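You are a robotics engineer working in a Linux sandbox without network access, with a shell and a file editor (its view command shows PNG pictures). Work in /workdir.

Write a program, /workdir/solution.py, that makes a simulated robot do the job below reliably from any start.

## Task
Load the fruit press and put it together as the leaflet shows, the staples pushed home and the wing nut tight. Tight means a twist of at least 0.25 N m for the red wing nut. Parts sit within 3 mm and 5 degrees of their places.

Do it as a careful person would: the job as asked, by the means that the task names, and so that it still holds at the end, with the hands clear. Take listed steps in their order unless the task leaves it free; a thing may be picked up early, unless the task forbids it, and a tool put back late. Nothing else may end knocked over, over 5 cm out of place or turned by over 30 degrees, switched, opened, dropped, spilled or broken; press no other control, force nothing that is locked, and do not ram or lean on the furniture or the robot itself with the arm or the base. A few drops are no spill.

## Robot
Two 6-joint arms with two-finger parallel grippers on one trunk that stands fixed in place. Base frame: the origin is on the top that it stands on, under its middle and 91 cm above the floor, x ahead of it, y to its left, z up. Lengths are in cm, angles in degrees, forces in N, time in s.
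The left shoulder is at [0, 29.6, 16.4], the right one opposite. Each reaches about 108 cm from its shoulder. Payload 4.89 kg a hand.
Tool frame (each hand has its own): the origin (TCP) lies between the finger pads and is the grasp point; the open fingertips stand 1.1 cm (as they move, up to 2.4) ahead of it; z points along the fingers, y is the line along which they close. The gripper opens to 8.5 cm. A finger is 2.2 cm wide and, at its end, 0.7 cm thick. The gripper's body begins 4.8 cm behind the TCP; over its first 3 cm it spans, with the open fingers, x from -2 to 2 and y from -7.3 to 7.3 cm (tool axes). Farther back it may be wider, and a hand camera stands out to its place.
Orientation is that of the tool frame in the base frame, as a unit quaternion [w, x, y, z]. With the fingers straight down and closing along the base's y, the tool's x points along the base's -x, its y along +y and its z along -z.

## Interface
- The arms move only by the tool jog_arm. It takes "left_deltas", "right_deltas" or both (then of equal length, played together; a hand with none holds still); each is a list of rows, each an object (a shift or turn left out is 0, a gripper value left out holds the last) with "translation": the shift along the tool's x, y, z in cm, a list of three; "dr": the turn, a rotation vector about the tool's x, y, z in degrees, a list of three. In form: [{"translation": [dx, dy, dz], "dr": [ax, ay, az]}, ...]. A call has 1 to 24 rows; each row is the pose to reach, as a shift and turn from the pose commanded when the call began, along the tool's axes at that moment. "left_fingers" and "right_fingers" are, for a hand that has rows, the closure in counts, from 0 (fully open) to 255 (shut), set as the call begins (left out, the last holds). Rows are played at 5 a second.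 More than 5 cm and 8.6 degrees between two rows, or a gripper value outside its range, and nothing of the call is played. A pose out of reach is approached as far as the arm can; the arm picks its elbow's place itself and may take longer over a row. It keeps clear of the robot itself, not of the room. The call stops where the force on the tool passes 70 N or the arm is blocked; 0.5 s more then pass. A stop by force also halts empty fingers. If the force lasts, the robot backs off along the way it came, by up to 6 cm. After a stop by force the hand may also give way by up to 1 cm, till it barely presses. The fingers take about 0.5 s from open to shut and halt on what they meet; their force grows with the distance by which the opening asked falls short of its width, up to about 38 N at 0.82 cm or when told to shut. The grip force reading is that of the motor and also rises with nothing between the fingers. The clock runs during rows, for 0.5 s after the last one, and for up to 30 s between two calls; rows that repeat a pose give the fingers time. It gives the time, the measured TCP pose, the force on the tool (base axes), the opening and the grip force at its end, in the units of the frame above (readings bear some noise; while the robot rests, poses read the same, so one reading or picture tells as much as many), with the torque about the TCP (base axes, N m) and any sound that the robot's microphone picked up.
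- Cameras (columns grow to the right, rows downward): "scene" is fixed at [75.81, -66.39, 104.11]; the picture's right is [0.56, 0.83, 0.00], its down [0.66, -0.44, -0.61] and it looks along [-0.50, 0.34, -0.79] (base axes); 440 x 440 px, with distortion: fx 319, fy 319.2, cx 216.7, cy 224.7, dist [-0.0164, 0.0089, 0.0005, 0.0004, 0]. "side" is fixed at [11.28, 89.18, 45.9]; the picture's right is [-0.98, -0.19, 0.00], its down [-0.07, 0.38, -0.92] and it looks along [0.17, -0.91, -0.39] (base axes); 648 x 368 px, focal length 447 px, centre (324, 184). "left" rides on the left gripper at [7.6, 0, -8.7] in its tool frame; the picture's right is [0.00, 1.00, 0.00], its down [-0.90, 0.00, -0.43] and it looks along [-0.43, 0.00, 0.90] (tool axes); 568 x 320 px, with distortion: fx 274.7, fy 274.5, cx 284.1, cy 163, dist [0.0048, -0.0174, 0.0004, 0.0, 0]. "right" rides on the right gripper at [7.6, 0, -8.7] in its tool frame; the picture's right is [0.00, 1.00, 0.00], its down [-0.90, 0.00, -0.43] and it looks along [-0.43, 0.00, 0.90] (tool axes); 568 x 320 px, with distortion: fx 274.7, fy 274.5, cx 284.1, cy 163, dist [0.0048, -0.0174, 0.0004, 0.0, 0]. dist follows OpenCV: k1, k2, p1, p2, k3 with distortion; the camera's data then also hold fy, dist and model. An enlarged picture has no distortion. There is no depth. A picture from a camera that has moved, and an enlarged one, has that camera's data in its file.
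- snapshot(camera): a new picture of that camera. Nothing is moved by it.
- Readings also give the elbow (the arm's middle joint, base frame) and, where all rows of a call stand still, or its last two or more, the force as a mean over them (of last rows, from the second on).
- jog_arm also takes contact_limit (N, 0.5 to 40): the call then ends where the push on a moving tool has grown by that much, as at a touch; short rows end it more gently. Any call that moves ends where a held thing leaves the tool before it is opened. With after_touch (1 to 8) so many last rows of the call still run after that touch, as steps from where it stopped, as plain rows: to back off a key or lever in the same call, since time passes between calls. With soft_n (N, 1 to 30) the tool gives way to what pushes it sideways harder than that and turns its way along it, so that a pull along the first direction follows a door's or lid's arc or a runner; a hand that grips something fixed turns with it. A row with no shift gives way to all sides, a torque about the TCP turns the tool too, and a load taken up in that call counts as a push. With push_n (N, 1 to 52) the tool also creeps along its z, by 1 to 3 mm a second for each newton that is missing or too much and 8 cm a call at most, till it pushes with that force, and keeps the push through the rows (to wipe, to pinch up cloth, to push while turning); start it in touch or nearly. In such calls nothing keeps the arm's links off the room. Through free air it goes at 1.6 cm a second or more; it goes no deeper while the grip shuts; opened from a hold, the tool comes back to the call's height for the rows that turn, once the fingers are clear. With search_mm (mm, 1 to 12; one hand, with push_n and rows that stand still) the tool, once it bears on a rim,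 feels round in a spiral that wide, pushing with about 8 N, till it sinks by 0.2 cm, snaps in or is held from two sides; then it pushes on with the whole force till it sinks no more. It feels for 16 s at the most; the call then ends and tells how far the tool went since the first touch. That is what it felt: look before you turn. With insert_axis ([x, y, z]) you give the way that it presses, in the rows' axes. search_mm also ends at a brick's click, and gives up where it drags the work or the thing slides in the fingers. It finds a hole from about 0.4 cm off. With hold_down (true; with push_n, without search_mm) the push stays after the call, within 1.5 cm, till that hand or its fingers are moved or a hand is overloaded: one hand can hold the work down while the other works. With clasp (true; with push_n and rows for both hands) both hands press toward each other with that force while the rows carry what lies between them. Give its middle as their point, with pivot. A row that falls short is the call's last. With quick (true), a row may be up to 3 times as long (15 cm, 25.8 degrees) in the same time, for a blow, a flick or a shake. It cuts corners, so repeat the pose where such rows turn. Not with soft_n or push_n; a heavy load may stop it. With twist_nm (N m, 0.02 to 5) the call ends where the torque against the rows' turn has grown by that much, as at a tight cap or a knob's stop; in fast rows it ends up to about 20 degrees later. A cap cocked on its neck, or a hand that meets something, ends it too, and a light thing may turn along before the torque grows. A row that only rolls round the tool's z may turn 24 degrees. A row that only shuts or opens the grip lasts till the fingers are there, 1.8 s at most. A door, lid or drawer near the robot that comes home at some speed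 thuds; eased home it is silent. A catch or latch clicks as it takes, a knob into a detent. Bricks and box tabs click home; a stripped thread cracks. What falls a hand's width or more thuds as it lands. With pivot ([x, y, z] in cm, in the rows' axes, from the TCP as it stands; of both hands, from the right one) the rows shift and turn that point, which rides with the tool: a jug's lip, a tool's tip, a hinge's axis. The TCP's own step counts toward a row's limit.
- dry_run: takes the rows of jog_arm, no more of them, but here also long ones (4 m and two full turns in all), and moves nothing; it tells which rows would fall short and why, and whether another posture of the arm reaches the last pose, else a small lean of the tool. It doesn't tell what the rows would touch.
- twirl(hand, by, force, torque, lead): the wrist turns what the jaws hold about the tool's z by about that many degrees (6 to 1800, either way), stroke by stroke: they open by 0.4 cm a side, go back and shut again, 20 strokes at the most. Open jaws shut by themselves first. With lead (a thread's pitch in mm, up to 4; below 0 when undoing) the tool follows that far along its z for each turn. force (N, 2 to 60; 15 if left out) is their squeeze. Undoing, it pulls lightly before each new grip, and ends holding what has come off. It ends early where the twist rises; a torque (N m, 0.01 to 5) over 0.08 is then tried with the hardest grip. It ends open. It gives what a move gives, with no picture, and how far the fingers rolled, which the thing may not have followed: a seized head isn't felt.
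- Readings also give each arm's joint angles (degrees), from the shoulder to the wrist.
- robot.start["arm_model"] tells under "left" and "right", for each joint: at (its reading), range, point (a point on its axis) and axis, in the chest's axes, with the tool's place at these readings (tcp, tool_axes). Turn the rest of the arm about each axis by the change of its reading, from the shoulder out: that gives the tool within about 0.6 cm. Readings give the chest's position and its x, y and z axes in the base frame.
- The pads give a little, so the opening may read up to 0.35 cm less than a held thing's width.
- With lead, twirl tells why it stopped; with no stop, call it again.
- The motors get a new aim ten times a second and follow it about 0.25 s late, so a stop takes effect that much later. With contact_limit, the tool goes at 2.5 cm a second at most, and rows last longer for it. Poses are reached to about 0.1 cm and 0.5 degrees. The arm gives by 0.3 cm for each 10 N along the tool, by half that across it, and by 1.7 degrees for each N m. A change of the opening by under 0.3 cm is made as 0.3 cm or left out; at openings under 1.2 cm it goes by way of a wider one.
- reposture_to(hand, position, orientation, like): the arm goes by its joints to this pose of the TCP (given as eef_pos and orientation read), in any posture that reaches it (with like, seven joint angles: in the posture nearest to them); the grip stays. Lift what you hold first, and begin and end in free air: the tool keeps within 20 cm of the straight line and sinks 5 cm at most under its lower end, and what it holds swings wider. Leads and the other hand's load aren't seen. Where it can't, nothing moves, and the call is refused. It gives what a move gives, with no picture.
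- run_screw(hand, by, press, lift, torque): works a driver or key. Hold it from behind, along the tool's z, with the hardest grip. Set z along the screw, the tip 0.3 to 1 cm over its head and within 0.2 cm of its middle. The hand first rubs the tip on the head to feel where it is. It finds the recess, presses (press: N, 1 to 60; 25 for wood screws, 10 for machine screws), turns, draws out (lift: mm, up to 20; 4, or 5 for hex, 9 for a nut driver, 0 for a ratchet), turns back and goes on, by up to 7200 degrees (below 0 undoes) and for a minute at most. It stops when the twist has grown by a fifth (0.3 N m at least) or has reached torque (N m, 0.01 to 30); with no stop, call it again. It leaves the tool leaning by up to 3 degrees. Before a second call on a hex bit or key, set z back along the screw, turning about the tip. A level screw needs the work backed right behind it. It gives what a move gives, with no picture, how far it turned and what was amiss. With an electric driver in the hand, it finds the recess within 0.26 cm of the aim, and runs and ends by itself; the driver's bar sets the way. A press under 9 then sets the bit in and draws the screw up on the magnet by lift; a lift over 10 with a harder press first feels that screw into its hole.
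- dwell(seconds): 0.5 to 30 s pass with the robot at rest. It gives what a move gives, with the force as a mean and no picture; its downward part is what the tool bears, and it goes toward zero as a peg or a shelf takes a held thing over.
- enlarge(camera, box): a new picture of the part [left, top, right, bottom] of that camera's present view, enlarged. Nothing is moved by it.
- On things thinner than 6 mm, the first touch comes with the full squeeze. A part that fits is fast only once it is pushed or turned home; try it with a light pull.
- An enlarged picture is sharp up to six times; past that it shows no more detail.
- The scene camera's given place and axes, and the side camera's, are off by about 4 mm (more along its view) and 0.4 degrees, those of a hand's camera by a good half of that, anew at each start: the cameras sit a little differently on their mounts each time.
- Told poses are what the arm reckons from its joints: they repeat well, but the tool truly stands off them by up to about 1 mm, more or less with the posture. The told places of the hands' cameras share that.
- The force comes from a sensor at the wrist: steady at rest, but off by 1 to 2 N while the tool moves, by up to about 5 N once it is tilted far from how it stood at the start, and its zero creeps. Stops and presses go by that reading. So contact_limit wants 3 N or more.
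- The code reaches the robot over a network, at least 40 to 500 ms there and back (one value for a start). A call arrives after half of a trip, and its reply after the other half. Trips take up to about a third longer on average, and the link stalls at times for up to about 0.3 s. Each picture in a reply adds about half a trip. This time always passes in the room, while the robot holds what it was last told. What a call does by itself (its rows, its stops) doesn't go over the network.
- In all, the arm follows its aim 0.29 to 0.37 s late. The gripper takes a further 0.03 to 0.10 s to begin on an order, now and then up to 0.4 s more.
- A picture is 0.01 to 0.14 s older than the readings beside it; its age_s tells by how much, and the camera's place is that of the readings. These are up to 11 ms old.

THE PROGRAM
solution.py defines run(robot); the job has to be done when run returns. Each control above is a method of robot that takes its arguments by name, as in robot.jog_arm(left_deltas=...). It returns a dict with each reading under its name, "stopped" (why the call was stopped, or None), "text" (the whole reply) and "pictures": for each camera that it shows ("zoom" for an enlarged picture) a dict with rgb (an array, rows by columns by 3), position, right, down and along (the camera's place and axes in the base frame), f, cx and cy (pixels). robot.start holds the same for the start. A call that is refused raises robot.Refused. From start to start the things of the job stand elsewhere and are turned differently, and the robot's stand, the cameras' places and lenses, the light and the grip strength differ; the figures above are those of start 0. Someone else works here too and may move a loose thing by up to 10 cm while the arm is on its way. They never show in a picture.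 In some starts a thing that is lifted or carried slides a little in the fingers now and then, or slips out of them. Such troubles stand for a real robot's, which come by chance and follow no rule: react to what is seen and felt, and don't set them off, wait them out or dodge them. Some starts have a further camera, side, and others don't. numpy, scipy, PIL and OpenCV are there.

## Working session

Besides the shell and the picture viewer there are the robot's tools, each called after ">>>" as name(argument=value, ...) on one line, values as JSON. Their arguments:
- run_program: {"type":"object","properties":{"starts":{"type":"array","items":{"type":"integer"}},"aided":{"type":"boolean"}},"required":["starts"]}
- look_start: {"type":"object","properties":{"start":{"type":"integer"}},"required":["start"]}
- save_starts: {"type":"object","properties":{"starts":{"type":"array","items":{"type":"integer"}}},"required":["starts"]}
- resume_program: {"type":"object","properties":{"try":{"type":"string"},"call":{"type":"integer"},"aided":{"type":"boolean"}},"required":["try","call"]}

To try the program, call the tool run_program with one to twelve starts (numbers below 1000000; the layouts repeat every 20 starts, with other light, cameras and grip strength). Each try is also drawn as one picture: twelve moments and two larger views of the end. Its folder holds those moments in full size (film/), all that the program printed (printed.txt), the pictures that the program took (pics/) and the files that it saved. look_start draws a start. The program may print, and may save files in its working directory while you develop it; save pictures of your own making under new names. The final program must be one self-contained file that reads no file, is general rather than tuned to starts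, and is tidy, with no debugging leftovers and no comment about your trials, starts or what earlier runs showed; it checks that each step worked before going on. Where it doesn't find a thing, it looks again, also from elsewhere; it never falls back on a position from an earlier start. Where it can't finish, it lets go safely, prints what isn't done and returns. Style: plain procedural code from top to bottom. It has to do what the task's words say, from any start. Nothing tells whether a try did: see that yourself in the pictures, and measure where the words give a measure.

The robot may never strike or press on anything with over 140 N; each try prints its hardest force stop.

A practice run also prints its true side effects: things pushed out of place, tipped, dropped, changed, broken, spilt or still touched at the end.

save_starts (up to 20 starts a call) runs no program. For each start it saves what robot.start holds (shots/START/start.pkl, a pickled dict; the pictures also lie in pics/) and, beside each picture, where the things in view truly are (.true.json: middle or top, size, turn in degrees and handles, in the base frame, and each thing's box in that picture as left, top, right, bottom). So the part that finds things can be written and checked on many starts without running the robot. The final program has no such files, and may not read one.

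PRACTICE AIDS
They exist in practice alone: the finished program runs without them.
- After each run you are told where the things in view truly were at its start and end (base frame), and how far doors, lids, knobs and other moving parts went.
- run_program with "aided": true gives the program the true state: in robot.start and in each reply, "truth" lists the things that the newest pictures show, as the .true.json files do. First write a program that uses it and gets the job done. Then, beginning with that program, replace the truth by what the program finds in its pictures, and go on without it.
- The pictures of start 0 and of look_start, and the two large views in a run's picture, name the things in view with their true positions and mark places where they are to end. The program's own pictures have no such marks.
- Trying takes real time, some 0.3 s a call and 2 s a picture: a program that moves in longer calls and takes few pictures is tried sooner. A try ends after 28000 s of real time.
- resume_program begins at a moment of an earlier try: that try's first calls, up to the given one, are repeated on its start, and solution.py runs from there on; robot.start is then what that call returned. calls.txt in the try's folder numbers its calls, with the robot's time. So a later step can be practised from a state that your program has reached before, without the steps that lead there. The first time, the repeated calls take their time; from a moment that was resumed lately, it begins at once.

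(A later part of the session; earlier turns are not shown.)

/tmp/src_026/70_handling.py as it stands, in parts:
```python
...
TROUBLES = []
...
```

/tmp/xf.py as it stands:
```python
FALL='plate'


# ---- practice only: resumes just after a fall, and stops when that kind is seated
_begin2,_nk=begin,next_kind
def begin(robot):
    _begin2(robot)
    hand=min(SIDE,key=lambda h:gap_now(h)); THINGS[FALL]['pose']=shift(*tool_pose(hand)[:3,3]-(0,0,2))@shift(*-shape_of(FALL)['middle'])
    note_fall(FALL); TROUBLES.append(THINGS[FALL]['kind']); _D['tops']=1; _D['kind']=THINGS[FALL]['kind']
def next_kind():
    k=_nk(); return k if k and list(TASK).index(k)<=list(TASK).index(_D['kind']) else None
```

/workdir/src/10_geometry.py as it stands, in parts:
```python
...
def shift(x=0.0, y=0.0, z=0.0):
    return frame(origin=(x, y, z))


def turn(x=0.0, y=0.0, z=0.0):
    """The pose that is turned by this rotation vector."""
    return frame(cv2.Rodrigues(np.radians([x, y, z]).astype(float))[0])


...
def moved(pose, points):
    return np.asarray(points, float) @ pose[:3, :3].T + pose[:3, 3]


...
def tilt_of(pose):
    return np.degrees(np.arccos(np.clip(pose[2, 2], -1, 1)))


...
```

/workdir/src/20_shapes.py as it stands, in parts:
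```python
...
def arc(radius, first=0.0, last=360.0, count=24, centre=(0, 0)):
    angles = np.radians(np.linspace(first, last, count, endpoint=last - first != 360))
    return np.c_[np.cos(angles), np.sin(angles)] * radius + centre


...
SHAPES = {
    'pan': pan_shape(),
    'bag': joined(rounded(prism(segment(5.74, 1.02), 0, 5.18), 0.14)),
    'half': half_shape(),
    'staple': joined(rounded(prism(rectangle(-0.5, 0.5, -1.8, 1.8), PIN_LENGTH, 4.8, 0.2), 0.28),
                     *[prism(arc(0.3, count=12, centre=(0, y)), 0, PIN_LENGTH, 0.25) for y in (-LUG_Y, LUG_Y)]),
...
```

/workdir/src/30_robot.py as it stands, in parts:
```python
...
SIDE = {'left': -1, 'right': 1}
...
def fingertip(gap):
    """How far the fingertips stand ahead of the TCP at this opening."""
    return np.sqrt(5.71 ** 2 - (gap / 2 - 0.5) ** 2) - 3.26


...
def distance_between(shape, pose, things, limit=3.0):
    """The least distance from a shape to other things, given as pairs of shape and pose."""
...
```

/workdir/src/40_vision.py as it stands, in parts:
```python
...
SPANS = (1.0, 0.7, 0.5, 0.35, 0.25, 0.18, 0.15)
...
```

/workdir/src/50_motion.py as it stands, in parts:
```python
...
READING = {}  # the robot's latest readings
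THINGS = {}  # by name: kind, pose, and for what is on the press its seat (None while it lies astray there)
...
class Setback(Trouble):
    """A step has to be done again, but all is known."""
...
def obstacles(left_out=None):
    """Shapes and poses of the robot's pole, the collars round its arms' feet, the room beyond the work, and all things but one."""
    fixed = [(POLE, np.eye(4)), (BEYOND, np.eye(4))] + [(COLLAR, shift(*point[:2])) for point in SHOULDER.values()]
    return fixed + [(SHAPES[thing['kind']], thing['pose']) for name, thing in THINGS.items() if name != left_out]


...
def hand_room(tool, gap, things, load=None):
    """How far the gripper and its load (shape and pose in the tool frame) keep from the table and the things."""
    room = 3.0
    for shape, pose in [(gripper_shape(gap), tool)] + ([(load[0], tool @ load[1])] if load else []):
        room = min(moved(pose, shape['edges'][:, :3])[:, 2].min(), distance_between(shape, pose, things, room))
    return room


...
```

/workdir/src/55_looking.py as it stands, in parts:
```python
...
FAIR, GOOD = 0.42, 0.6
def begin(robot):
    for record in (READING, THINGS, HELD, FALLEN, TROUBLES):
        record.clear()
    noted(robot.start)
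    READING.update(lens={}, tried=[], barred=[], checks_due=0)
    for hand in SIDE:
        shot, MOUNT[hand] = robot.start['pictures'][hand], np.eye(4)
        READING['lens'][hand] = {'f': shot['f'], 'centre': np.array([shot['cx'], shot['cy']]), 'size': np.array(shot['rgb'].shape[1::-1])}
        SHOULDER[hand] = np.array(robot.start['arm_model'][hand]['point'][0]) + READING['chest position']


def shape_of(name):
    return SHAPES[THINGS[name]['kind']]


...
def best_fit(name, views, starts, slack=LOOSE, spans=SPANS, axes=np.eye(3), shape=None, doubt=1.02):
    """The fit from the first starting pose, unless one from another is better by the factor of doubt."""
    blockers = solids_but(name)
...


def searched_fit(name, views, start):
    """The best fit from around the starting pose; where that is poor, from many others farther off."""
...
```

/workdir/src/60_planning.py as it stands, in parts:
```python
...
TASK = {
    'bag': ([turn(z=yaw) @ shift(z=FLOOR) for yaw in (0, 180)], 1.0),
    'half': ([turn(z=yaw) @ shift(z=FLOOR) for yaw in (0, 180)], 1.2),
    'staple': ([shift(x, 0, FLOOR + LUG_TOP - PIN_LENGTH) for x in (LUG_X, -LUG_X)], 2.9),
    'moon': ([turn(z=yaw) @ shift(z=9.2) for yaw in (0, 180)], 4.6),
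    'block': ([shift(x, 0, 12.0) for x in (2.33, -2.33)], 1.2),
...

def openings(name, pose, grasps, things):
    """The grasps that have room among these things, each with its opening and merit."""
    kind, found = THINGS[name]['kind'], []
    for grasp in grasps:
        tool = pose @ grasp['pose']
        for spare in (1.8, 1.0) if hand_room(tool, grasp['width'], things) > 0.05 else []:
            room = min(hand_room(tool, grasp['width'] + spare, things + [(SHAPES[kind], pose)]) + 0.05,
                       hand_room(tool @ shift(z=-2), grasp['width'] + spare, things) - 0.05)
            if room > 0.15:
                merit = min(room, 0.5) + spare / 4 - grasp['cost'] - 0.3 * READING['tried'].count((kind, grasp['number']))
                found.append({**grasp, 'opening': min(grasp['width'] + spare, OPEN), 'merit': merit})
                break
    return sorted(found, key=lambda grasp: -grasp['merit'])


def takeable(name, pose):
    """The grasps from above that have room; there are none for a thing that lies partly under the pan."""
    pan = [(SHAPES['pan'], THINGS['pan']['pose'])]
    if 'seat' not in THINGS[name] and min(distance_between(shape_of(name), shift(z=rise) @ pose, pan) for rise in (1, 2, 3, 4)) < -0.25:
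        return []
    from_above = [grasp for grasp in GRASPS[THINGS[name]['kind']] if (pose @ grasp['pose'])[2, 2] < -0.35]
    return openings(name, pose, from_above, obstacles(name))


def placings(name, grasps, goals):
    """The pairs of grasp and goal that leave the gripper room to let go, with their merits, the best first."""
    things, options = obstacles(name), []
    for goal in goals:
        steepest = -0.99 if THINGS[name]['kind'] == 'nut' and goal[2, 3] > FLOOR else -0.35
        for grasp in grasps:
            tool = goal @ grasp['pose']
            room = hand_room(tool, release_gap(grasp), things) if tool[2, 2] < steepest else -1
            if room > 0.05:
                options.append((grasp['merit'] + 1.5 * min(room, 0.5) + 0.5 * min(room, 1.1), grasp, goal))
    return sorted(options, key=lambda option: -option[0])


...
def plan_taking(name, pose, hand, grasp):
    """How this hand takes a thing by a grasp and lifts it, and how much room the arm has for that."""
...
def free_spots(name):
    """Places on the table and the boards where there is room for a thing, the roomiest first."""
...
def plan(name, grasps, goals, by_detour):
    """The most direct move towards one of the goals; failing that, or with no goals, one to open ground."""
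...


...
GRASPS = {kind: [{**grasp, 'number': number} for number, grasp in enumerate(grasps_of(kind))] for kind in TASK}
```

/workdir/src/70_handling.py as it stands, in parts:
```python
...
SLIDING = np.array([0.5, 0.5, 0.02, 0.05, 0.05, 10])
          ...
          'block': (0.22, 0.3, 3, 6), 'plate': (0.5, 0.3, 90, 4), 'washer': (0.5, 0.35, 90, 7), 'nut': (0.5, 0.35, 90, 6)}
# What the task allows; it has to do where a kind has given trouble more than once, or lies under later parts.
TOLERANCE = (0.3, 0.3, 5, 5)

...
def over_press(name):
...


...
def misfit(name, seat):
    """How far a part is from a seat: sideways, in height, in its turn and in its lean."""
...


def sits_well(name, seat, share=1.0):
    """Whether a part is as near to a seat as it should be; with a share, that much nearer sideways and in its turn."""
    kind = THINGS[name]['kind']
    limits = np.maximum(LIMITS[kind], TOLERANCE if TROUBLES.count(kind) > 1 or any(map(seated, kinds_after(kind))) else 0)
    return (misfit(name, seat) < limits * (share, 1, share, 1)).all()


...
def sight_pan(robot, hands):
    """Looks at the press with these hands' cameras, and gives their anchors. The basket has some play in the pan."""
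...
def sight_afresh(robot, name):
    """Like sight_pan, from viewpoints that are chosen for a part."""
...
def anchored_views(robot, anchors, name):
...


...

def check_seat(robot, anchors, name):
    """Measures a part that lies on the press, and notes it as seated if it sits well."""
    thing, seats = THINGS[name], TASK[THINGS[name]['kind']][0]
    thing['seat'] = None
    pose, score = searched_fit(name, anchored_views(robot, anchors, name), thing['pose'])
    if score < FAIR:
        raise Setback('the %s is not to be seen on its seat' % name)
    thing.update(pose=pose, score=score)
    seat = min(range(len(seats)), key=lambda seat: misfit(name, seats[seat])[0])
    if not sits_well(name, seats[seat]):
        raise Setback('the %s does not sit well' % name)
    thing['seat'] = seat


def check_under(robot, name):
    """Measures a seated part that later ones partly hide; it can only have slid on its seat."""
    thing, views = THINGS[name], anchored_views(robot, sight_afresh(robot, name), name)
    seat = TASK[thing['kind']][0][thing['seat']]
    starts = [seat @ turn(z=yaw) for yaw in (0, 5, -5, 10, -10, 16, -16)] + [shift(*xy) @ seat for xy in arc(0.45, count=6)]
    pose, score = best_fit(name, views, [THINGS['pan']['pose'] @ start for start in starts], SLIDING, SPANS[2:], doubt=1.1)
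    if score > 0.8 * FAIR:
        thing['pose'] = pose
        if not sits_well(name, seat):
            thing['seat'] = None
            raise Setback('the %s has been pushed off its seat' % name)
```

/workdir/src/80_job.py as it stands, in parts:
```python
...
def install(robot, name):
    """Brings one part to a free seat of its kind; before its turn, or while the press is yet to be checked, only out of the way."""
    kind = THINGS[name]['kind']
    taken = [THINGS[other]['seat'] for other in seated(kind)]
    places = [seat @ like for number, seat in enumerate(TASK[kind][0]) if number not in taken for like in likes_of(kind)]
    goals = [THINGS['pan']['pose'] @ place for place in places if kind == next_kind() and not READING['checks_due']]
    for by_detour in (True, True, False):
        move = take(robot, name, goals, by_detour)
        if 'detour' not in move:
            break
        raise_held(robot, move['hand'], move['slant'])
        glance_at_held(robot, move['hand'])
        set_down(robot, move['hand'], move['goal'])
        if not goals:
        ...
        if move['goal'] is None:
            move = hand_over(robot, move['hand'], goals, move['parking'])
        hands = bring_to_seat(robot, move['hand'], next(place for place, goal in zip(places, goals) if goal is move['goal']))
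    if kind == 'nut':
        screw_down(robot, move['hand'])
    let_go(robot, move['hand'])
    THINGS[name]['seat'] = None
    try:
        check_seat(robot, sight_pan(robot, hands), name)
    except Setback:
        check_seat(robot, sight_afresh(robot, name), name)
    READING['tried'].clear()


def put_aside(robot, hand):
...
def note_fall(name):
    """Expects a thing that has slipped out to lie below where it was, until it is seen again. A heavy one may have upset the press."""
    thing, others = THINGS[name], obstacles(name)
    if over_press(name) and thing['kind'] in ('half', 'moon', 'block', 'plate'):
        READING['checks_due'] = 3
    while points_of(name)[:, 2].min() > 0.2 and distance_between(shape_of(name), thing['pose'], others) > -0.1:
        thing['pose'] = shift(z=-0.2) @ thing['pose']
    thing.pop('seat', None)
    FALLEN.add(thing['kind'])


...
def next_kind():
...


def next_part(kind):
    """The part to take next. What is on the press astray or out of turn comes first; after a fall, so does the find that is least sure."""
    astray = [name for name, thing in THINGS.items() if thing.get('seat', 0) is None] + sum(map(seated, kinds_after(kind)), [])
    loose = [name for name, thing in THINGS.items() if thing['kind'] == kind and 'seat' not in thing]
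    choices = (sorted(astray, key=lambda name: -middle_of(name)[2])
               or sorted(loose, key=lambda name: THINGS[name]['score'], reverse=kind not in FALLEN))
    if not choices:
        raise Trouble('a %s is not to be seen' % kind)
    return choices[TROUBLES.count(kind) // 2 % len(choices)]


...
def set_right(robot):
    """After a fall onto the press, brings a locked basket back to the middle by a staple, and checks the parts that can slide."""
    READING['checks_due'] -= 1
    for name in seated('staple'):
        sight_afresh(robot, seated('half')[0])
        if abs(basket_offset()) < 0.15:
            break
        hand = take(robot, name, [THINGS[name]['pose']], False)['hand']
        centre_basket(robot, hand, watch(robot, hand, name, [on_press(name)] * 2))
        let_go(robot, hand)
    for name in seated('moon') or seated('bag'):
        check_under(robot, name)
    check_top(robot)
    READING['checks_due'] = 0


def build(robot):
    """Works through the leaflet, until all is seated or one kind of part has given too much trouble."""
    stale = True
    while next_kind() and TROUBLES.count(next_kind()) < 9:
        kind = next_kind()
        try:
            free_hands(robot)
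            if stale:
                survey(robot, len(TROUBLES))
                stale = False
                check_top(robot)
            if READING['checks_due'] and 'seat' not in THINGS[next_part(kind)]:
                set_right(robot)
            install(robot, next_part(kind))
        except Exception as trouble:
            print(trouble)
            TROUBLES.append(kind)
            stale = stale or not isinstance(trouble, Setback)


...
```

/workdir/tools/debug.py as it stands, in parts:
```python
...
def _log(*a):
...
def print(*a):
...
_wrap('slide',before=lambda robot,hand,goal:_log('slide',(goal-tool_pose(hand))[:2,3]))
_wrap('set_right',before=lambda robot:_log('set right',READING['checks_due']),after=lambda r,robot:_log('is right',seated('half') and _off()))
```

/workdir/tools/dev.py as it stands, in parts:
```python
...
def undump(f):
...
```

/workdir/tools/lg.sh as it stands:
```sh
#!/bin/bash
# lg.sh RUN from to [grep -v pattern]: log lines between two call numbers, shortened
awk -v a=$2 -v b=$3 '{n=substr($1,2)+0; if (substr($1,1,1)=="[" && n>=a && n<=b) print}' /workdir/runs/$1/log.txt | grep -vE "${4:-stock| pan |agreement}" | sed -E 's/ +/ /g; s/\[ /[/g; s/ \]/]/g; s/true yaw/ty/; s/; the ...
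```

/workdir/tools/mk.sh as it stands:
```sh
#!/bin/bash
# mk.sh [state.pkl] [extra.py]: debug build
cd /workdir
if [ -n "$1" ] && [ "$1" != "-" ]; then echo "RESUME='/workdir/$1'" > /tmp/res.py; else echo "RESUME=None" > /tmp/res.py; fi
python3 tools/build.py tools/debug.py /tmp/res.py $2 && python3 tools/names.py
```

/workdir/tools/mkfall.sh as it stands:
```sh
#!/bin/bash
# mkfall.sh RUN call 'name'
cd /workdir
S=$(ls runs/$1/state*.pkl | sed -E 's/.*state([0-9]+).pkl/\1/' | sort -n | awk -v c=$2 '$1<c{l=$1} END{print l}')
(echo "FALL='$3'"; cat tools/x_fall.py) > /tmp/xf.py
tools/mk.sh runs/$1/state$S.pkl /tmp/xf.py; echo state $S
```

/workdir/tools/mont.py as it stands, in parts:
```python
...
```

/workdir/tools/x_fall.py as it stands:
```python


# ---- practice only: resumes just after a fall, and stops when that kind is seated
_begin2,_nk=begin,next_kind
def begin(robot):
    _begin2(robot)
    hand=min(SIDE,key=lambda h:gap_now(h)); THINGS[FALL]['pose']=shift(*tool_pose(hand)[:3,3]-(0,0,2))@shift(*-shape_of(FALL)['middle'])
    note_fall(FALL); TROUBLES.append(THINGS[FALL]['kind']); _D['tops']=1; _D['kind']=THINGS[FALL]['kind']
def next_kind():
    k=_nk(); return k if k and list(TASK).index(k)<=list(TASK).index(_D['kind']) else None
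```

```bash
cd /workdir; tools/lg.sh 033_start179 639 1020 'stock (board|leaf|wash|nut|bag|half|stap)| pan |agreement' 210
```

```text
[695 1338s] stock moon 1 0.70 [39.21 4.82 10.59] yaw -87.4 tilt 0.0 | err [-0.09 -0.08 -0.01] ty -83 tilt 0
[695 1338s] stock moon 2 0.70 [32.29 4.5 10.59] yaw 92.6 tilt 0.0 | err [-0.11 0.1 -0.01] ty 89 tilt 0
[695 1338s] stock block 1 0.70 [35.86 2.33 13.2] yaw -87.4 tilt 0.0 | err [0.06 -0.57 0.] ty -86 tilt 0
[695 1338s] stock block 2 0.70 [35.65 6.99 13.2] yaw -87.4 tilt 0.0 | err [-0.15 0.09 0.] ty -87 tilt 0
[720 1426s] mount left [0.11 0.06 -0.27] [0.35 0.31 0.02] right [0.15 -0.07 -0.25] [0.19 -0.12 0.1]
[720 1426s] stock moon 1 0.70 [39.22 4.81 10.58] yaw -87.6 tilt 0.0 | err [-0.08 -0.09 -0.02] ty -83 tilt 0
[720 1426s] stock moon 2 0.70 [32.3 4.52 10.59] yaw 92.4 tilt 0.0 | err [-0.1 0.12 -0.01] ty 89 tilt 0
[720 1426s] stock block 1 0.70 [35.85 2.34 13.2] yaw -87.6 tilt 0.0 | err [0.05 -0.56 0.] ty -86 tilt 0
[720 1426s] stock block 2 0.70 [35.66 7. 13.2] yaw -87.6 tilt 0.0 | err [-0.14 0.1 -0.] ty -87 tilt 0
[777 1563s] stock moon 1 0.70 [39.22 4.81 10.58] yaw -87.6 tilt 0.0 | err [-0.08 -0.09 -0.02] ty -83 tilt 0
[777 1563s] stock moon 2 0.70 [32.3 4.52 10.59] yaw 92.4 tilt 0.0 | err [-0.1 0.12 -0.01] ty 89 tilt 0
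[777 1563s] stock block 1 0.70 [35.85 2.34 13.2] yaw -87.6 tilt 0.0 | err [0.05 -0.56 0.] ty -86 tilt 0
[777 1563s] stock block 2 0.70 [35.66 7. 13.2] yaw -87.6 tilt 0.0 | err [-0.14 0.1 -0.] ty -87 tilt 0
[777 1563s] stock plate 0.18 [36.01 0.27 14.38] yaw -4.8 tilt 41.5 | err [-0.09 -0.03 0.08] ty 37 tilt 57
[785 1602s] seat block 1 0.74 BAD off [0.44 0.05 1.66 1.13] [1.91 0. 11.95] [35.93 2.64 13.15] yaw -85.9 tilt 1.1 | err [0.13 -0.26 -0.05] ty -86 tilt 0
[785 1602s] PRINT the block 1 does not sit well
[785 1602s] === state plate
[792 1618s] examine plate 2 0.81 [36.08 0.26 14.23] yaw -10.9 tilt 56.5 | err [-0.02 -0.04 -0.07] ty 37 tilt 57
[798 1632s] take plate left 60 tip [0. 0. 1.] no 78 tilt 56 open 5.2 room 3.0 slant 0
[802 1639s] closed 3.36
[803 1639s] held plate 1 0.61 gap 3.36 slip [-0.02 0.01 0.02] [-0.13 0.18 0.03] [36.02 0.31 14.38] yaw -9.0 tilt 56.5 | err [0.02 0.01 0.08] ty 37 tilt 57
[807 1648s] held plate 1 0.72 gap 3.36 slip [-0.03 0.04 0.04] [0. 0.26 0.01] [36.06 0.29 25.81] yaw -8.9 tilt 56.9 | err [-0.04 0.09 0.11] ty 37 tilt 57
[810 1656s] held plate 1 0.74 gap 3.16 slip [-0.05 0.05 0.14] [0.22 2.42 -0.] [41.91 -17.97 12.13] yaw 150.1 tilt 2.0 | err [0.01 -0.27 -0.07] ty -132 tilt 2
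[813 1663s] STOP left the force on the tool changed by as much as F [0.8, 2.1, -3.5] T [-0.37, 0.17, 0.0] gap 3.16
[813 1665s] touch -0.01 [0.8 2.1 -3.5]
[815 1670s] === state block 1
[820 1681s] examine block 1 2 0.75 [35.81 2.75 13.34] yaw -86.1 tilt 2.2 | err [0.01 -0.15 0.14] ty -86 tilt 0
[826 1698s] take block 1 right 60 tip [0. -2.3 1.83] no 68 tilt 18 open 3.2 room 3.0 slant 0
[830 1705s] closed 2.20
[831 1705s] held block 1 1 0.65 gap 2.20 slip [-0.03 -0.06 0.01] [-0.22 0.24 -0.22] [35.84 2.82 13.24] yaw -86.1 tilt 2.4 | err [-0.06 0.02 0.04] ty -86 tilt 0
[835 1713s] held block 1 1 0.66 gap 2.20 slip [-0.01 -0.03 0.06] [-0.09 0.56 -0.34] [35.85 2.8 22.84] yaw -85.9 tilt 2.1 | err [0.05 -0. -0.06] ty -86 tilt 0
[839 1724s] held block 1 1 0.67 gap 2.20 slip [-0.1 -0.02 0.13] [-0.07 0.74 -0.25] [36.08 27.96 12.01] yaw -0.1 tilt 0.0 | err [0.08 -0.04 -0.09] ty 0 tilt 2
[842 1731s] STOP right the force on the tool changed by as much as F [1.9, 2.9, 1.7] T [-0.4, 0.21, 0.1] gap 2.2
[842 1734s] touch 0.03 [1.9 2.9 1.7]
[844 1739s] set right 3
[857 1776s] examine staple 1 2 0.80 [36.19 -3.76 11.72] yaw -87.5 tilt 1.1 | err [-0.01 -0.06 0.02] ty -87 tilt 0
[864 1794s] take staple 1 left 60 tip [0. 0. 3.55] no 8 tilt 1 open 2.8 room 3.0 slant 0
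[868 1800s] closed 1.00
[869 1800s] held staple 1 1 0.74 gap 1.00 slip [-0.04 0.12 0.04] [0.36 0.43 0.34] [36.18 -3.85 11.77] yaw -88.4 tilt 1.0 | err [0.08 -0.05 0.07] ty -88 tilt 0
[872 1806s] slide [-0.01 0.23]
[875 1809s] slide [-0.01 0.17]
[878 1812s] centred [0.06 -0.01] [39.25 4.72 8.15] yaw -87.3 tilt 0.6 | err [-0.15 -0.08 -0.15] ty -88 tilt 0 [31.93 4.41 8.12] yaw 92.5 tilt 0.4 | err [-0.17 -0.09 -0.18] true yaw 93 tilt 0
[892 1835s] seat moon 1 0.71 ok off [0.1 0. 4.74 0.] [0.21 0.07 9.2] [39.25 4.8 10.58] yaw -82.8 tilt 0.0 | err [-0.05 -0.1 -0.02] ty -83 tilt 0
[898 1844s] seat moon 2 0.72 ok off [0.11 0.01 3.23 0.] [0.28 0.07 9.19] [32.27 4.36 10.58] yaw 89.2 tilt 0.0 | err [-0.13 -0.14 -0.02] ty 90 tilt 0
[904 1851s] seat block 2 0.76 BAD off [0.25 0.04 0.55 0.34] [-2.19 0.2 11.96] [35.78 6.78 13.16] yaw -88.1 tilt 0.3 | err [-0.02 -0.12 -0.04] ty -88 tilt 0
[904 1851s] PRINT the block 2 does not sit well
[904 1851s] === state block 2
[910 1866s] examine block 2 2 0.76 [35.87 6.78 13.22] yaw -88.1 tilt 1.3 | err [0.07 -0.12 0.02] ty -88 tilt 0
[916 1884s] take block 2 right 60 tip [0. -2.3 0.73] no 58 tilt 20 open 4.0 room 3.0 slant 0
[920 1890s] closed 2.20
[921 1890s] held block 2 1 0.66 gap 2.20 slip [-0.03 -0.03 0.07] [-0.09 0.22 -0.01] [35.81 6.89 13.27] yaw -88.0 tilt 1.9 | err [-0.09 -0.01 0.07] ty -88 tilt 1
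[925 1898s] held block 2 1 0.68 gap 2.20 slip [-0.03 -0.05 0.19] [-0.15 0.59 0.01] [35.9 6.89 22.67] yaw -88.2 tilt 2.1 | err [-0. -0.01 -0.03] ty -88 tilt 1
[929 1913s] held block 2 1 0.71 gap 2.20 slip [-0.12 -0.02 0.45] [-0.06 0.41 0.03] [17.93 15.89 11.94] yaw 0.4 tilt 0.2 | err [0.03 -0.11 -0.06] ty 1 tilt 4
[932 1921s] STOP right the force on the tool changed by as much as F [2.6, 3.0, 2.6] T [-0.44, 0.32, 0.11] gap 2.2
[932 1923s] touch 0.16 [2.6 3. 2.6]
[934 1928s] set right 2
[947 1957s] seat moon 1 0.78 BAD off [0.08 0.01 4.84 0.] [0.29 0.09 9.19] [39.4 4.85 10.57] yaw -82.7 tilt 0.0 | err [0.1 -0.05 -0.03] ty -83 tilt 0
[947 1957s] PRINT the moon 1 has been pushed off its seat
[947 1957s] === state moon 1
[953 1972s] examine moon 1 2 0.73 [39.28 4.79 10.65] yaw -82.6 tilt 0.7 | err [-0.02 -0.11 0.05] ty -83 tilt 0
[953 1972s] PRINT there is no way to take the moon 1
[1003 2071s] stock moon 1 0.73 [39.28 4.79 10.65] yaw -82.6 tilt 0.7 | err [-0.02 -0.11 0.05] ty -83 tilt 0
[1003 2071s] stock moon 2 0.70 [32.46 4.48 10.58] yaw 89.2 tilt 0.0 | err [0.06 -0.02 -0.02] ty 90 tilt 0
[1003 2071s] stock plate 0.61 [42.11 -17.84 2.4] yaw -2.4 tilt 0.4 | err [0.01 -0.04 0.] ty -132 tilt 0
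[1003 2071s] stock block 1 0.57 [18.01 16.15 1.16] yaw 30.3 tilt 177.9 | err [0.01 -0.05 -0.04] ty 0 tilt 0
[1003 2071s] stock block 2 0.50 [35.98 27.96 2.36] yaw 0.1 tilt 1.1 | err [-0.02 -0.14 -0.04] ty 0 tilt 0
[1010 2110s] seat moon 2 0.76 ok off [0.09 0.08 3.01 0.26] [0.26 0.03 9.13] [32.29 4.31 10.5] yaw 89.4 tilt 0.3 | err [-0.11 -0.19 -0.1] ty 90 tilt 0
[1010 2110s] === state moon 1
[1016 2126s] examine moon 1 2 0.79 [39.29 4.79 10.61] yaw -82.7 tilt 0.2 | err [-0.01 -0.11 0.01] ty -83 tilt 0
[1016 2126s] PRINT there is no way to take the moon 1
[1020 2136s] SHORT left row 13 (row 13: the arm would meet the robot's body; short by 1.1 cm and 5.0 degrees) [-50.2 -52.7 121.8 71. 91.3 -116.5] [-59.8 -20. 100.1 80.2 90.3 -29.8] room -0.6 ['run', 'run', 'bui
```

```bash
cd /workdir; ls runs/033_start179/f95*; cat > /tmp/t.py <<'EOF'
exec(open('/workdir/tools/dev.py').read())
d=undump(sorted(glob.glob('runs/033_start179/f953_examine.pkl'))[0])
n='moon 1'; print({k:v for k,v in READING.items() if k in('tried','barred','checks_due')})
pose=THINGS[n]['pose']; things=obstacles(n)
G=takeable(n,pose); print(len(G))
for g in GRASPS['moon']:
    tool=pose@g['pose']
    if tool[2,2]<-0.35:
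        r=[hand_room(tool,g['width']+s,things) for s in (0,0.6,1.0)]; r2=[hand_room(tool@shift(z=-2),g['width']+s,things) for s in (0.6,1.0)]
        own=hand_room(tool,g['width']+1.0,[(SHAPES['moon'],pose)]),hand_room(tool,g['width']+0.6,[(SHAPES['moon'],pose)])
        if r[0]>0.0: print(g['number'],moved(g['pose'],(0,0,fingertip(g['width']))),'tilt %.0f'%(180-tilt_of(tool)),np.array(r),np.array(r2),np.array(own))
print(free_spots(n))
for g in G[:6]:
    for h in SIDE: m=plan_taking(n,pose,h,g); print(g['number'],h,m['room'],m['parking'])
EOF
python3 /tmp/t.py | sed -E 's/ +/ /g; s/\[ /[/g; s/ \]/]/g' | awk 'NR<4 || NR%2==0' | head -70
```

```text
runs/033_start179/f953_examine.pkl
{'tried': [('plate', 78), ('block', 68), ('staple', 8), ('block', 58)], 'barred': [], 'checks_due': 1}
0
26 [-1.5 3.17 1.97] tilt 30 [0.02 -0.12 -0.27] [0.17 0.17] [0.28 0.27]
27 [-1.5 3.17 1.97] tilt 30 [0.02 -0.12 -0.27] [0.17 0.17] [0.28 0.27]
29 [-1.5 3.17 1.88] tilt 25 [0.07 -0.06 -0.24] [0.29 0.25] [0.29 0.27]
31 [-1.5 3.17 1.8] tilt 20 [0.13 -0.03 -0.21] [0.37 0.27] [0.29 0.27]
45 [-1. 3.17 2.13] tilt 40 [0.09 -0.09 -0.27] [0.21 0.02] [0.28 0.26]
47 [-1. 3.17 2.05] tilt 35 [0.16 -0.05 -0.19] [0.25 0.11] [0.28 0.27]
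49 [-1. 3.17 1.97] tilt 30 [0.26 -0.01 -0.1] [0.31 0.22] [0.28 0.27]
51 [-1. 3.17 1.88] tilt 25 [0.28 0.04 -0.03] [0.37 0.31] [0.29 0.27]
65 [-1. 3.17 2.13] tilt 40 [0.02 -0. -0.1] [0.27 0.1] [0.28 0.26]
67 [-0.5 3.17 2.13] tilt 40 [0.23 0.1 -0.04] [0.39 0.22] [0.28 0.26]
69 [-0.5 3.17 2.05] tilt 35 [0.28 0.17 -0.02] [0.41 0.28] [0.28 0.27]
71 [-0.5 3.17 1.97] tilt 30 [0.14 0.14 -0.04] [0.4 0.23] [0.28 0.27]
85 [-0.5 3.17 2.05] tilt 35 [0.14 0.11 -0.06] [0.33 0.24] [0.28 0.27]
87 [-0.5 3.17 2.13] tilt 40 [0.38 0.14 -0.03] [0.35 0.34] [0.28 0.26]
89 [0. 3.17 2.13] tilt 40 [0.33 0.14 -0.05] [0.39 0.26] [0.28 0.26]
91 [0. 3.17 2.05] tilt 35 [0.05 0.03 -0.06] [0.29 0.19] [0.28 0.27]
105 [0. 3.17 1.97] tilt 30 [0.23 0.16 -0.04] [0.45 0.32] [0.28 0.27]
107 [0. 3.17 2.05] tilt 35 [0.37 0.12 -0.01] [0.41 0.34] [0.28 0.27]
109 [0. 3.17 2.13] tilt 40 [0.23 0.06 -0.04] [0.23 0.23] [0.28 0.26]
123 [0.5 3.17 1.8] tilt 20 [0.05 0.02 0.] [0.44 0.26] [0.29 0.27]
125 [0.5 3.17 1.88] tilt 25 [0.3 0.11 -0.07] [0.42 0.27] [0.29 0.27]
127 [0.5 3.17 1.97] tilt 30 [0.24 0.08 -0.12] [0.36 0.19] [0.28 0.27]
129 [0.5 3.17 2.05] tilt 35 [0.17 -0. -0.08] [0.27 0.12] [0.28 0.27]
131 [0.5 3.17 2.13] tilt 40 [0.04 -0.07 -0.15] [0.1 0.06] [0.28 0.26]
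145 [1. 3.17 1.8] tilt 20 [0.18 -0.02 -0.11] [0.3 0.3] [0.29 0.27]
147 [1. 3.17 1.88] tilt 25 [0.11 -0.09 -0.15] [0.24 0.15] [0.29 0.27]
149 [1. 3.17 1.97] tilt 30 [0.03 -0.17 -0.25] [0.15 0.09] [0.28 0.27]
```

```bash
cd /workdir; python3 - <<'EOF'
def rep(p,old,new,n=1):
    s=open(p).read(); assert s.count(old)==n,(p,old,s.count(old)); open(p,'w').write(s.replace(old,new))
H,J,L,P='src/70_handling.py','src/80_job.py','src/55_looking.py','src/60_planning.py'
rep(P,'''def openings(name, pose, grasps, things):
    """The grasps that have room among these things, each with its opening and merit."""''','''def openings(name, pose, grasps, things, spares=(1.8, 1.0)):
    """The grasps that have room among these things, each with its opening (so much over its width) and merit."""''')
rep(P,"for spare in (1.8, 1.0) if","for spare in spares if")
rep(P,"""    return openings(name, pose, from_above, obstacles(name))
""","""    grasps = openings(name, pose, from_above, obstacles(name))
    return grasps + openings(name, pose, [grasp for grasp in from_above if 'seat' in THINGS[name] and len(grasps) < 4], obstacles(name), (0.6,))
""")
s=open(P).read()
old=s[s.index("def takeable("):s.index("def placings(")]
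new='''def takeable(name, pose):
    """The grasps from above that have room, on the press also just barely; there are none for a thing that lies partly under the pan."""
    pan = [(SHAPES['pan'], THINGS['pan']['pose'])]
    from_above = [grasp for grasp in GRASPS[THINGS[name]['kind']] if (pose @ grasp['pose'])[2, 2] < -0.35]
    if 'seat' in THINGS[name]:
        return openings(name, pose, from_above, obstacles(name), (1.8, 1.0, 0.6))
    if min(distance_between(shape_of(name), shift(z=rise) @ pose, pan) for rise in (1, 2, 3, 4)) < -0.25:
        return []
    return openings(name, pose, from_above, obstacles(name))


'''
rep(P,old,new)
s=open(H).read()
old=s[s.index("def check_seat("):]
new='''def check_seat(robot, anchors, name):
    """Measures a part that lies on the press, and tells whether it sits well; else it counts as astray."""
    thing, seats = THINGS[name], TASK[THINGS[name]['kind']][0]
    thing['seat'] = None
    pose, score = searched_fit(name, anchored_views(robot, anchors, name), thing['pose'])
    if score > FAIR:
        thing.update(pose=pose, score=score)
        seat = min(range(len(seats)), key=lambda seat: misfit(name, seats[seat])[0])
        thing['seat'] = seat if sits_well(name, seats[seat]) else None
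    return thing['seat'] is not None


def check_afresh(robot, name):
    return check_seat(robot, sight_afresh(robot, name), name)


def check_under(robot, name):
    """Like check_afresh, for a seated part that later ones may partly hide; it can only have slid on its seat."""
    thing, views = THINGS[name], anchored_views(robot, sight_afresh(robot, name), name)
    seat = TASK[thing['kind']][0][thing['seat']]
    starts = [seat @ turn(z=yaw) for yaw in (0, 5, -5, 10, -10, 16, -16)] + [shift(*xy) @ seat for xy in arc(0.45, count=6)]
    pose, score = best_fit(name, views, [THINGS['pan']['pose'] @ start for start in starts], SLIDING, SPANS[2:], doubt=1.1)
    if score > 0.8 * FAIR:
        thing['pose'] = pose
        if not sits_well(name, seat):
            thing['seat'] = None
'''
rep(H,old,new)
rep(H,"TOLERANCE = (0.3, 0.3, 5, 5)","TOLERANCE = (0.29, 0.3, 4.7, 5)")
rep(H,"# What the task allows; it has to do","# About what the task allows; it has to do")
rep(L,"checks_due=0","upset=False")
rep(J,"""    kind = THINGS[name]['kind']
    taken = [""","""    kind = THINGS[name]['kind']
    if 'seat' in THINGS[name] and kind == next_kind() != 'nut' and TROUBLES.count(kind) > 1 and check_afresh(robot, name):
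        return
    taken = [""")
rep(J,"and not READING['checks_due']]","and not READING['upset']]")
rep(J,"""    try:
        check_seat(robot, sight_pan(robot, hands), name)
    except Setback:
        check_seat(robot, sight_afresh(robot, name), name)
""","""    if not (check_seat(robot, sight_pan(robot, hands), name) or check_afresh(robot, name)):
        raise Setback('the %s does not sit well' % name)
""")
rep(J,"""    if over_press(name) and thing['kind'] in ('half', 'moon', 'block', 'plate'):
        READING['checks_due'] = 3
""","""    if over_press(name) and thing['kind'] in ('half', 'moon', 'block', 'plate'):
        READING['upset'] = True
""")
rep(J,"def next_part(kind):\n","def next_part():\n")
rep(J,'''the find that is least sure."""
''','''the find that is least sure."""
    kind = next_kind()
''')
rep(J,"""        check_seat(robot, sight_afresh(robot, name), name)


def set_right""","""        check_afresh(robot, name)


def set_right""")
rep(J,"    READING['checks_due'] -= 1\n","    READING['upset'] = False\n")
rep(J,"    READING['checks_due'] = 0\n","")
rep(J,"""        kind = next_kind()
        try:""","""        try:""")
rep(J,"""            if READING['checks_due'] and 'seat' not in THINGS[next_part(kind)]:
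                set_right(robot)
            install(robot, next_part(kind))
""","""            if READING['upset'] and 'seat' not in THINGS[next_part()]:
                set_right(robot)
            install(robot, next_part())
""")
rep(J,"TROUBLES.append(kind)","TROUBLES.append(next_kind())")
rep('tools/debug.py',"_log('set right',READING['checks_due'])","_log('set right')")
EOF
python3 tools/build.py; python3 tools/names.py; sed -n '/^def take(/,$p' src/80_job.py | sed -n '18,50p;72,150p'
cat > /tmp/t.py <<'EOF'
exec(open('/workdir/tools/dev.py').read())
d=undump('runs/033_start179/f953_examine.pkl'); n='moon 1'; pose=THINGS[n]['pose']; READING['upset']=False
G=takeable(n,pose); print([(g['number'],round(g['opening'],2),round(g['merit'],2)) for g in G])
goals=[THINGS['pan']['pose']@TASK['moon'][0][0]]
for gl in (goals,[]):
    m=plan(n,G,gl,True); print(m and (m['hand'],m['grasp']['number'],m['room'],'detour' in m,m['goal'] is not None and m['goal'][:3,3]))
EOF
python3 /tmp/t.py
```

```text
def install(robot, name):
    """Brings one part to a free seat of its kind; before its turn, or while the press is yet to be checked, only out of the way."""
    kind = THINGS[name]['kind']
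    if 'seat' in THINGS[name] and kind == next_kind() != 'nut' and TROUBLES.count(kind) > 1 and check_afresh(robot, name):
        return
    taken = [THINGS[other]['seat'] for other in seated(kind)]
    places = [seat @ like for number, seat in enumerate(TASK[kind][0]) if number not in taken for like in likes_of(kind)]
    goals = [THINGS['pan']['pose'] @ place for place in places if kind == next_kind() and not READING['upset']]
    for by_detour in (True, True, False):
        move = take(robot, name, goals, by_detour)
        if 'detour' not in move:
            break
        raise_held(robot, move['hand'], move['slant'])
        glance_at_held(robot, move['hand'])
        set_down(robot, move['hand'], move['goal'])
        if not goals:
            return
    hands = [move['hand']]
    if kind != 'nut' or not on_spindle(name):
        raise_held(robot, move['hand'], move['slant'])
        look_at_held(robot, move['hand'])
        if move['goal'] is None:
            move = hand_over(robot, move['hand'], goals, move['parking'])
        hands = bring_to_seat(robot, move['hand'], next(place for place, goal in zip(places, goals) if goal is move['goal']))
    if kind == 'nut':
        screw_down(robot, move['hand'])
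    let_go(robot, move['hand'])
    THINGS[name]['seat'] = None
    if not (check_seat(robot, sight_pan(robot, hands), name) or check_afresh(robot, name)):
        raise Setback('the %s does not sit well' % name)
    READING['tried'].clear()

def note_fall(name):
    """Expects a thing that has slipped out to lie below where it was, until it is seen again. A heavy one may have upset the press."""
    thing, others = THINGS[name], obstacles(name)
    if over_press(name) and thing['kind'] in ('half', 'moon', 'block', 'plate'):
        READING['upset'] = True
    while points_of(name)[:, 2].min() > 0.2 and distance_between(shape_of(name), thing['pose'], others) > -0.1:
        thing['pose'] = shift(z=-0.2) @ thing['pose']
    thing.pop('seat', None)
    FALLEN.add(thing['kind'])


def free_hands(robot):
    """Puts aside what is still held and takes both hands up and out."""
    for hand in list(HELD):
        if holds(hand):
            put_aside(robot, hand)
        else:
            note_fall(HELD.pop(hand)['name'])
    for hand in SIDE:
        if hand_room(tool_pose(hand), gap_now(hand), kept_clear()) < 1.5:
            set_fingers(robot, hand, min(gap_now(hand) + 0.6, OPEN))
            withdraw(robot, hand)


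def next_kind():
    return next((kind for kind, (seats, _) in TASK.items() if len(seated(kind)) < len(seats)), None)


def next_part():
    """The part to take next. What is on the press astray or out of turn comes first; after a fall, so does the find that is least sure."""
    kind = next_kind()
    astray = [name for name, thing in THINGS.items() if thing.get('seat', 0) is None] + sum(map(seated, kinds_after(kind)), [])
    loose = [name for name, thing in THINGS.items() if thing['kind'] == kind and 'seat' not in thing]
    choices = (sorted(astray, key=lambda name: -middle_of(name)[2])
               or sorted(loose, key=lambda name: THINGS[name]['score'], reverse=kind not in FALLEN))
    if not choices:
        raise Trouble('a %s is not to be seen' % kind)
    return choices[TROUBLES.count(kind) // 2 % len(choices)]


def check_top(robot):
    """Measures again the parts that were seated last."""
    for name in next((seated(kind) for kind in list(TASK)[-2::-1] if seated(kind)), []):
        check_afresh(robot, name)


def set_right(robot):
    """After a fall onto the press, brings a locked basket back to the middle by a staple, and checks the parts that can slide."""
    READING['upset'] = False
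    for name in seated('staple'):
        sight_afresh(robot, seated('half')[0])
        if abs(basket_offset()) < 0.15:
            break
        hand = take(robot, name, [THINGS[name]['pose']], False)['hand']
        centre_basket(robot, hand, watch(robot, hand, name, [on_press(name)] * 2))
        let_go(robot, hand)
    for name in seated('moon') or seated('bag'):
        check_under(robot, name)
    check_top(robot)


def build(robot):
    """Works through the leaflet, until all is seated or one kind of part has given too much trouble."""
    stale = True
    while next_kind() and TROUBLES.count(next_kind()) < 9:
        try:
            free_hands(robot)
            if stale:
                survey(robot, len(TROUBLES))
                stale = False
                check_top(robot)
            if READING['upset'] and 'seat' not in THINGS[next_part()]:
                set_right(robot)
            install(robot, next_part())
        except Exception as trouble:
            print(trouble)
            TROUBLES.append(next_kind())
            stale = stale or not isinstance(trouble, Setback)

[(104, 1.95, np.float64(0.16)), (105, 1.95, np.float64(0.16)), (70, 1.95, np.float64(0.12)), (71, 1.95, np.float64(0.12)), (124, 1.95, np.float64(0.12)), (125, 1.95, np.float64(0.12)), (68, 1.95, np.float64(0.12)), (69, 1.95, np.float64(0.12)), (106, 1.95, np.float64(0.09)), (107, 1.95, np.float64(0.09)), (88, 1.95, np.float64(0.08)), (89, 1.95, np.float64(0.08)), (84, 1.95, np.float64(0.05)), (85, 1.95, np.float64(0.05)), (86, 1.95, np.float64(0.05)), (87, 1.95, np.float64(0.05))]
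('left', 70, 3.0, False, array([35.85,  4.7 ,  9.2 ]))
('left', 104, 3.0, True, array([44.  , 38.53,  1.2 ]))
```

```bash
cd /workdir; tools/mkfall.sh 032_start179 639 plate
```

```text
state 638
```

>>> resume_program(try="032_start179", call=639, aided=true)

```text
start 179: the program ran to its end; ended at 1689 s after 209 calls; force stops 0; side effects: none; picture: runs/034_start179/film.png
truly, at the start (base frame, cm): fruit press pan middle [34.5, 4.7, 9.5], turned -87.0 degrees; press basket half middle [49.8, 36.1, 5.2], turned 173.0 degrees; basket staple middle [25.6, 40.2, 4.0], turned -89.0 degrees; apple pulp bag middle [45.7, -14.9, 3.8], turned 65.0 degrees; half moon board middle [14.7, 3.2, 1.4], turned 127.0 degrees; pressing block middle [35.6, 48.8, 2.4], turned 93.0 degrees; press basket half middle [34.7, 35.8, 5.5], turned -89.0 degrees; basket staple middle [25.5, 45.2, 4.0], turned -89.0 degrees; apple pulp bag middle [36.0, -17.3, 3.8], turned -98.0 degrees; half moon board middle [25.6, -16.1, 2.6], turned 25.0 degrees; pressing block middle [19.0, 35.8, 1.2], turned -174.0 degrees; pressure plate middle [18.2, -33.9, 2.4], turned -21.0 degrees; brass thrust washer middle [30.2, -34.0, 2.2], turned -98.0 degrees; red wing nut middle [31.1, -27.3, 2.7], turned -8.0 degrees; fruit press leaflet middle [63.5, 3.6, 13.3], turned -89.0 degrees; dark press board middle [33.1, -23.9, 1.6], turned -98.0 degrees
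truly, at the end (base frame, cm): fruit press pan middle [34.5, 4.7, 9.5], turned -87.0 degrees; press basket half middle [32.1, 4.5, 8.3], turned 94.0 degrees; basket staple middle [36.2, -3.4, 11.7], turned -87.0 degrees; apple pulp bag middle [32.4, 4.6, 6.6], turned 92.0 degrees; half moon board middle [39.1, 4.9, 10.6], turned -87.0 degrees; pressing block middle [35.9, 2.3, 13.2], turned -85.0 degrees; press basket half middle [39.3, 5.0, 8.3], turned -87.0 degrees; basket staple middle [35.3, 12.9, 11.7], turned -86.0 degrees; apple pulp bag middle [39.1, 4.9, 6.6], turned -87.0 degrees; half moon board middle [32.3, 4.5, 10.6], turned 93.0 degrees; pressing block middle [35.6, 7.0, 13.2], turned -85.0 degrees; pressure plate middle [35.7, 4.7, 15.6], turned -50.0 degrees; brass thrust washer middle [30.2, -34.0, 2.2], turned -98.0 degrees; red wing nut middle [31.1, -27.3, 2.7], turned -8.0 degrees
truly, parts that move: island near top drawer slides from 0 (shut) to 482 (open) mm: 0 at the start, 0 to 0 on the way, 0 at the end
[845] not done: washer, nut
```

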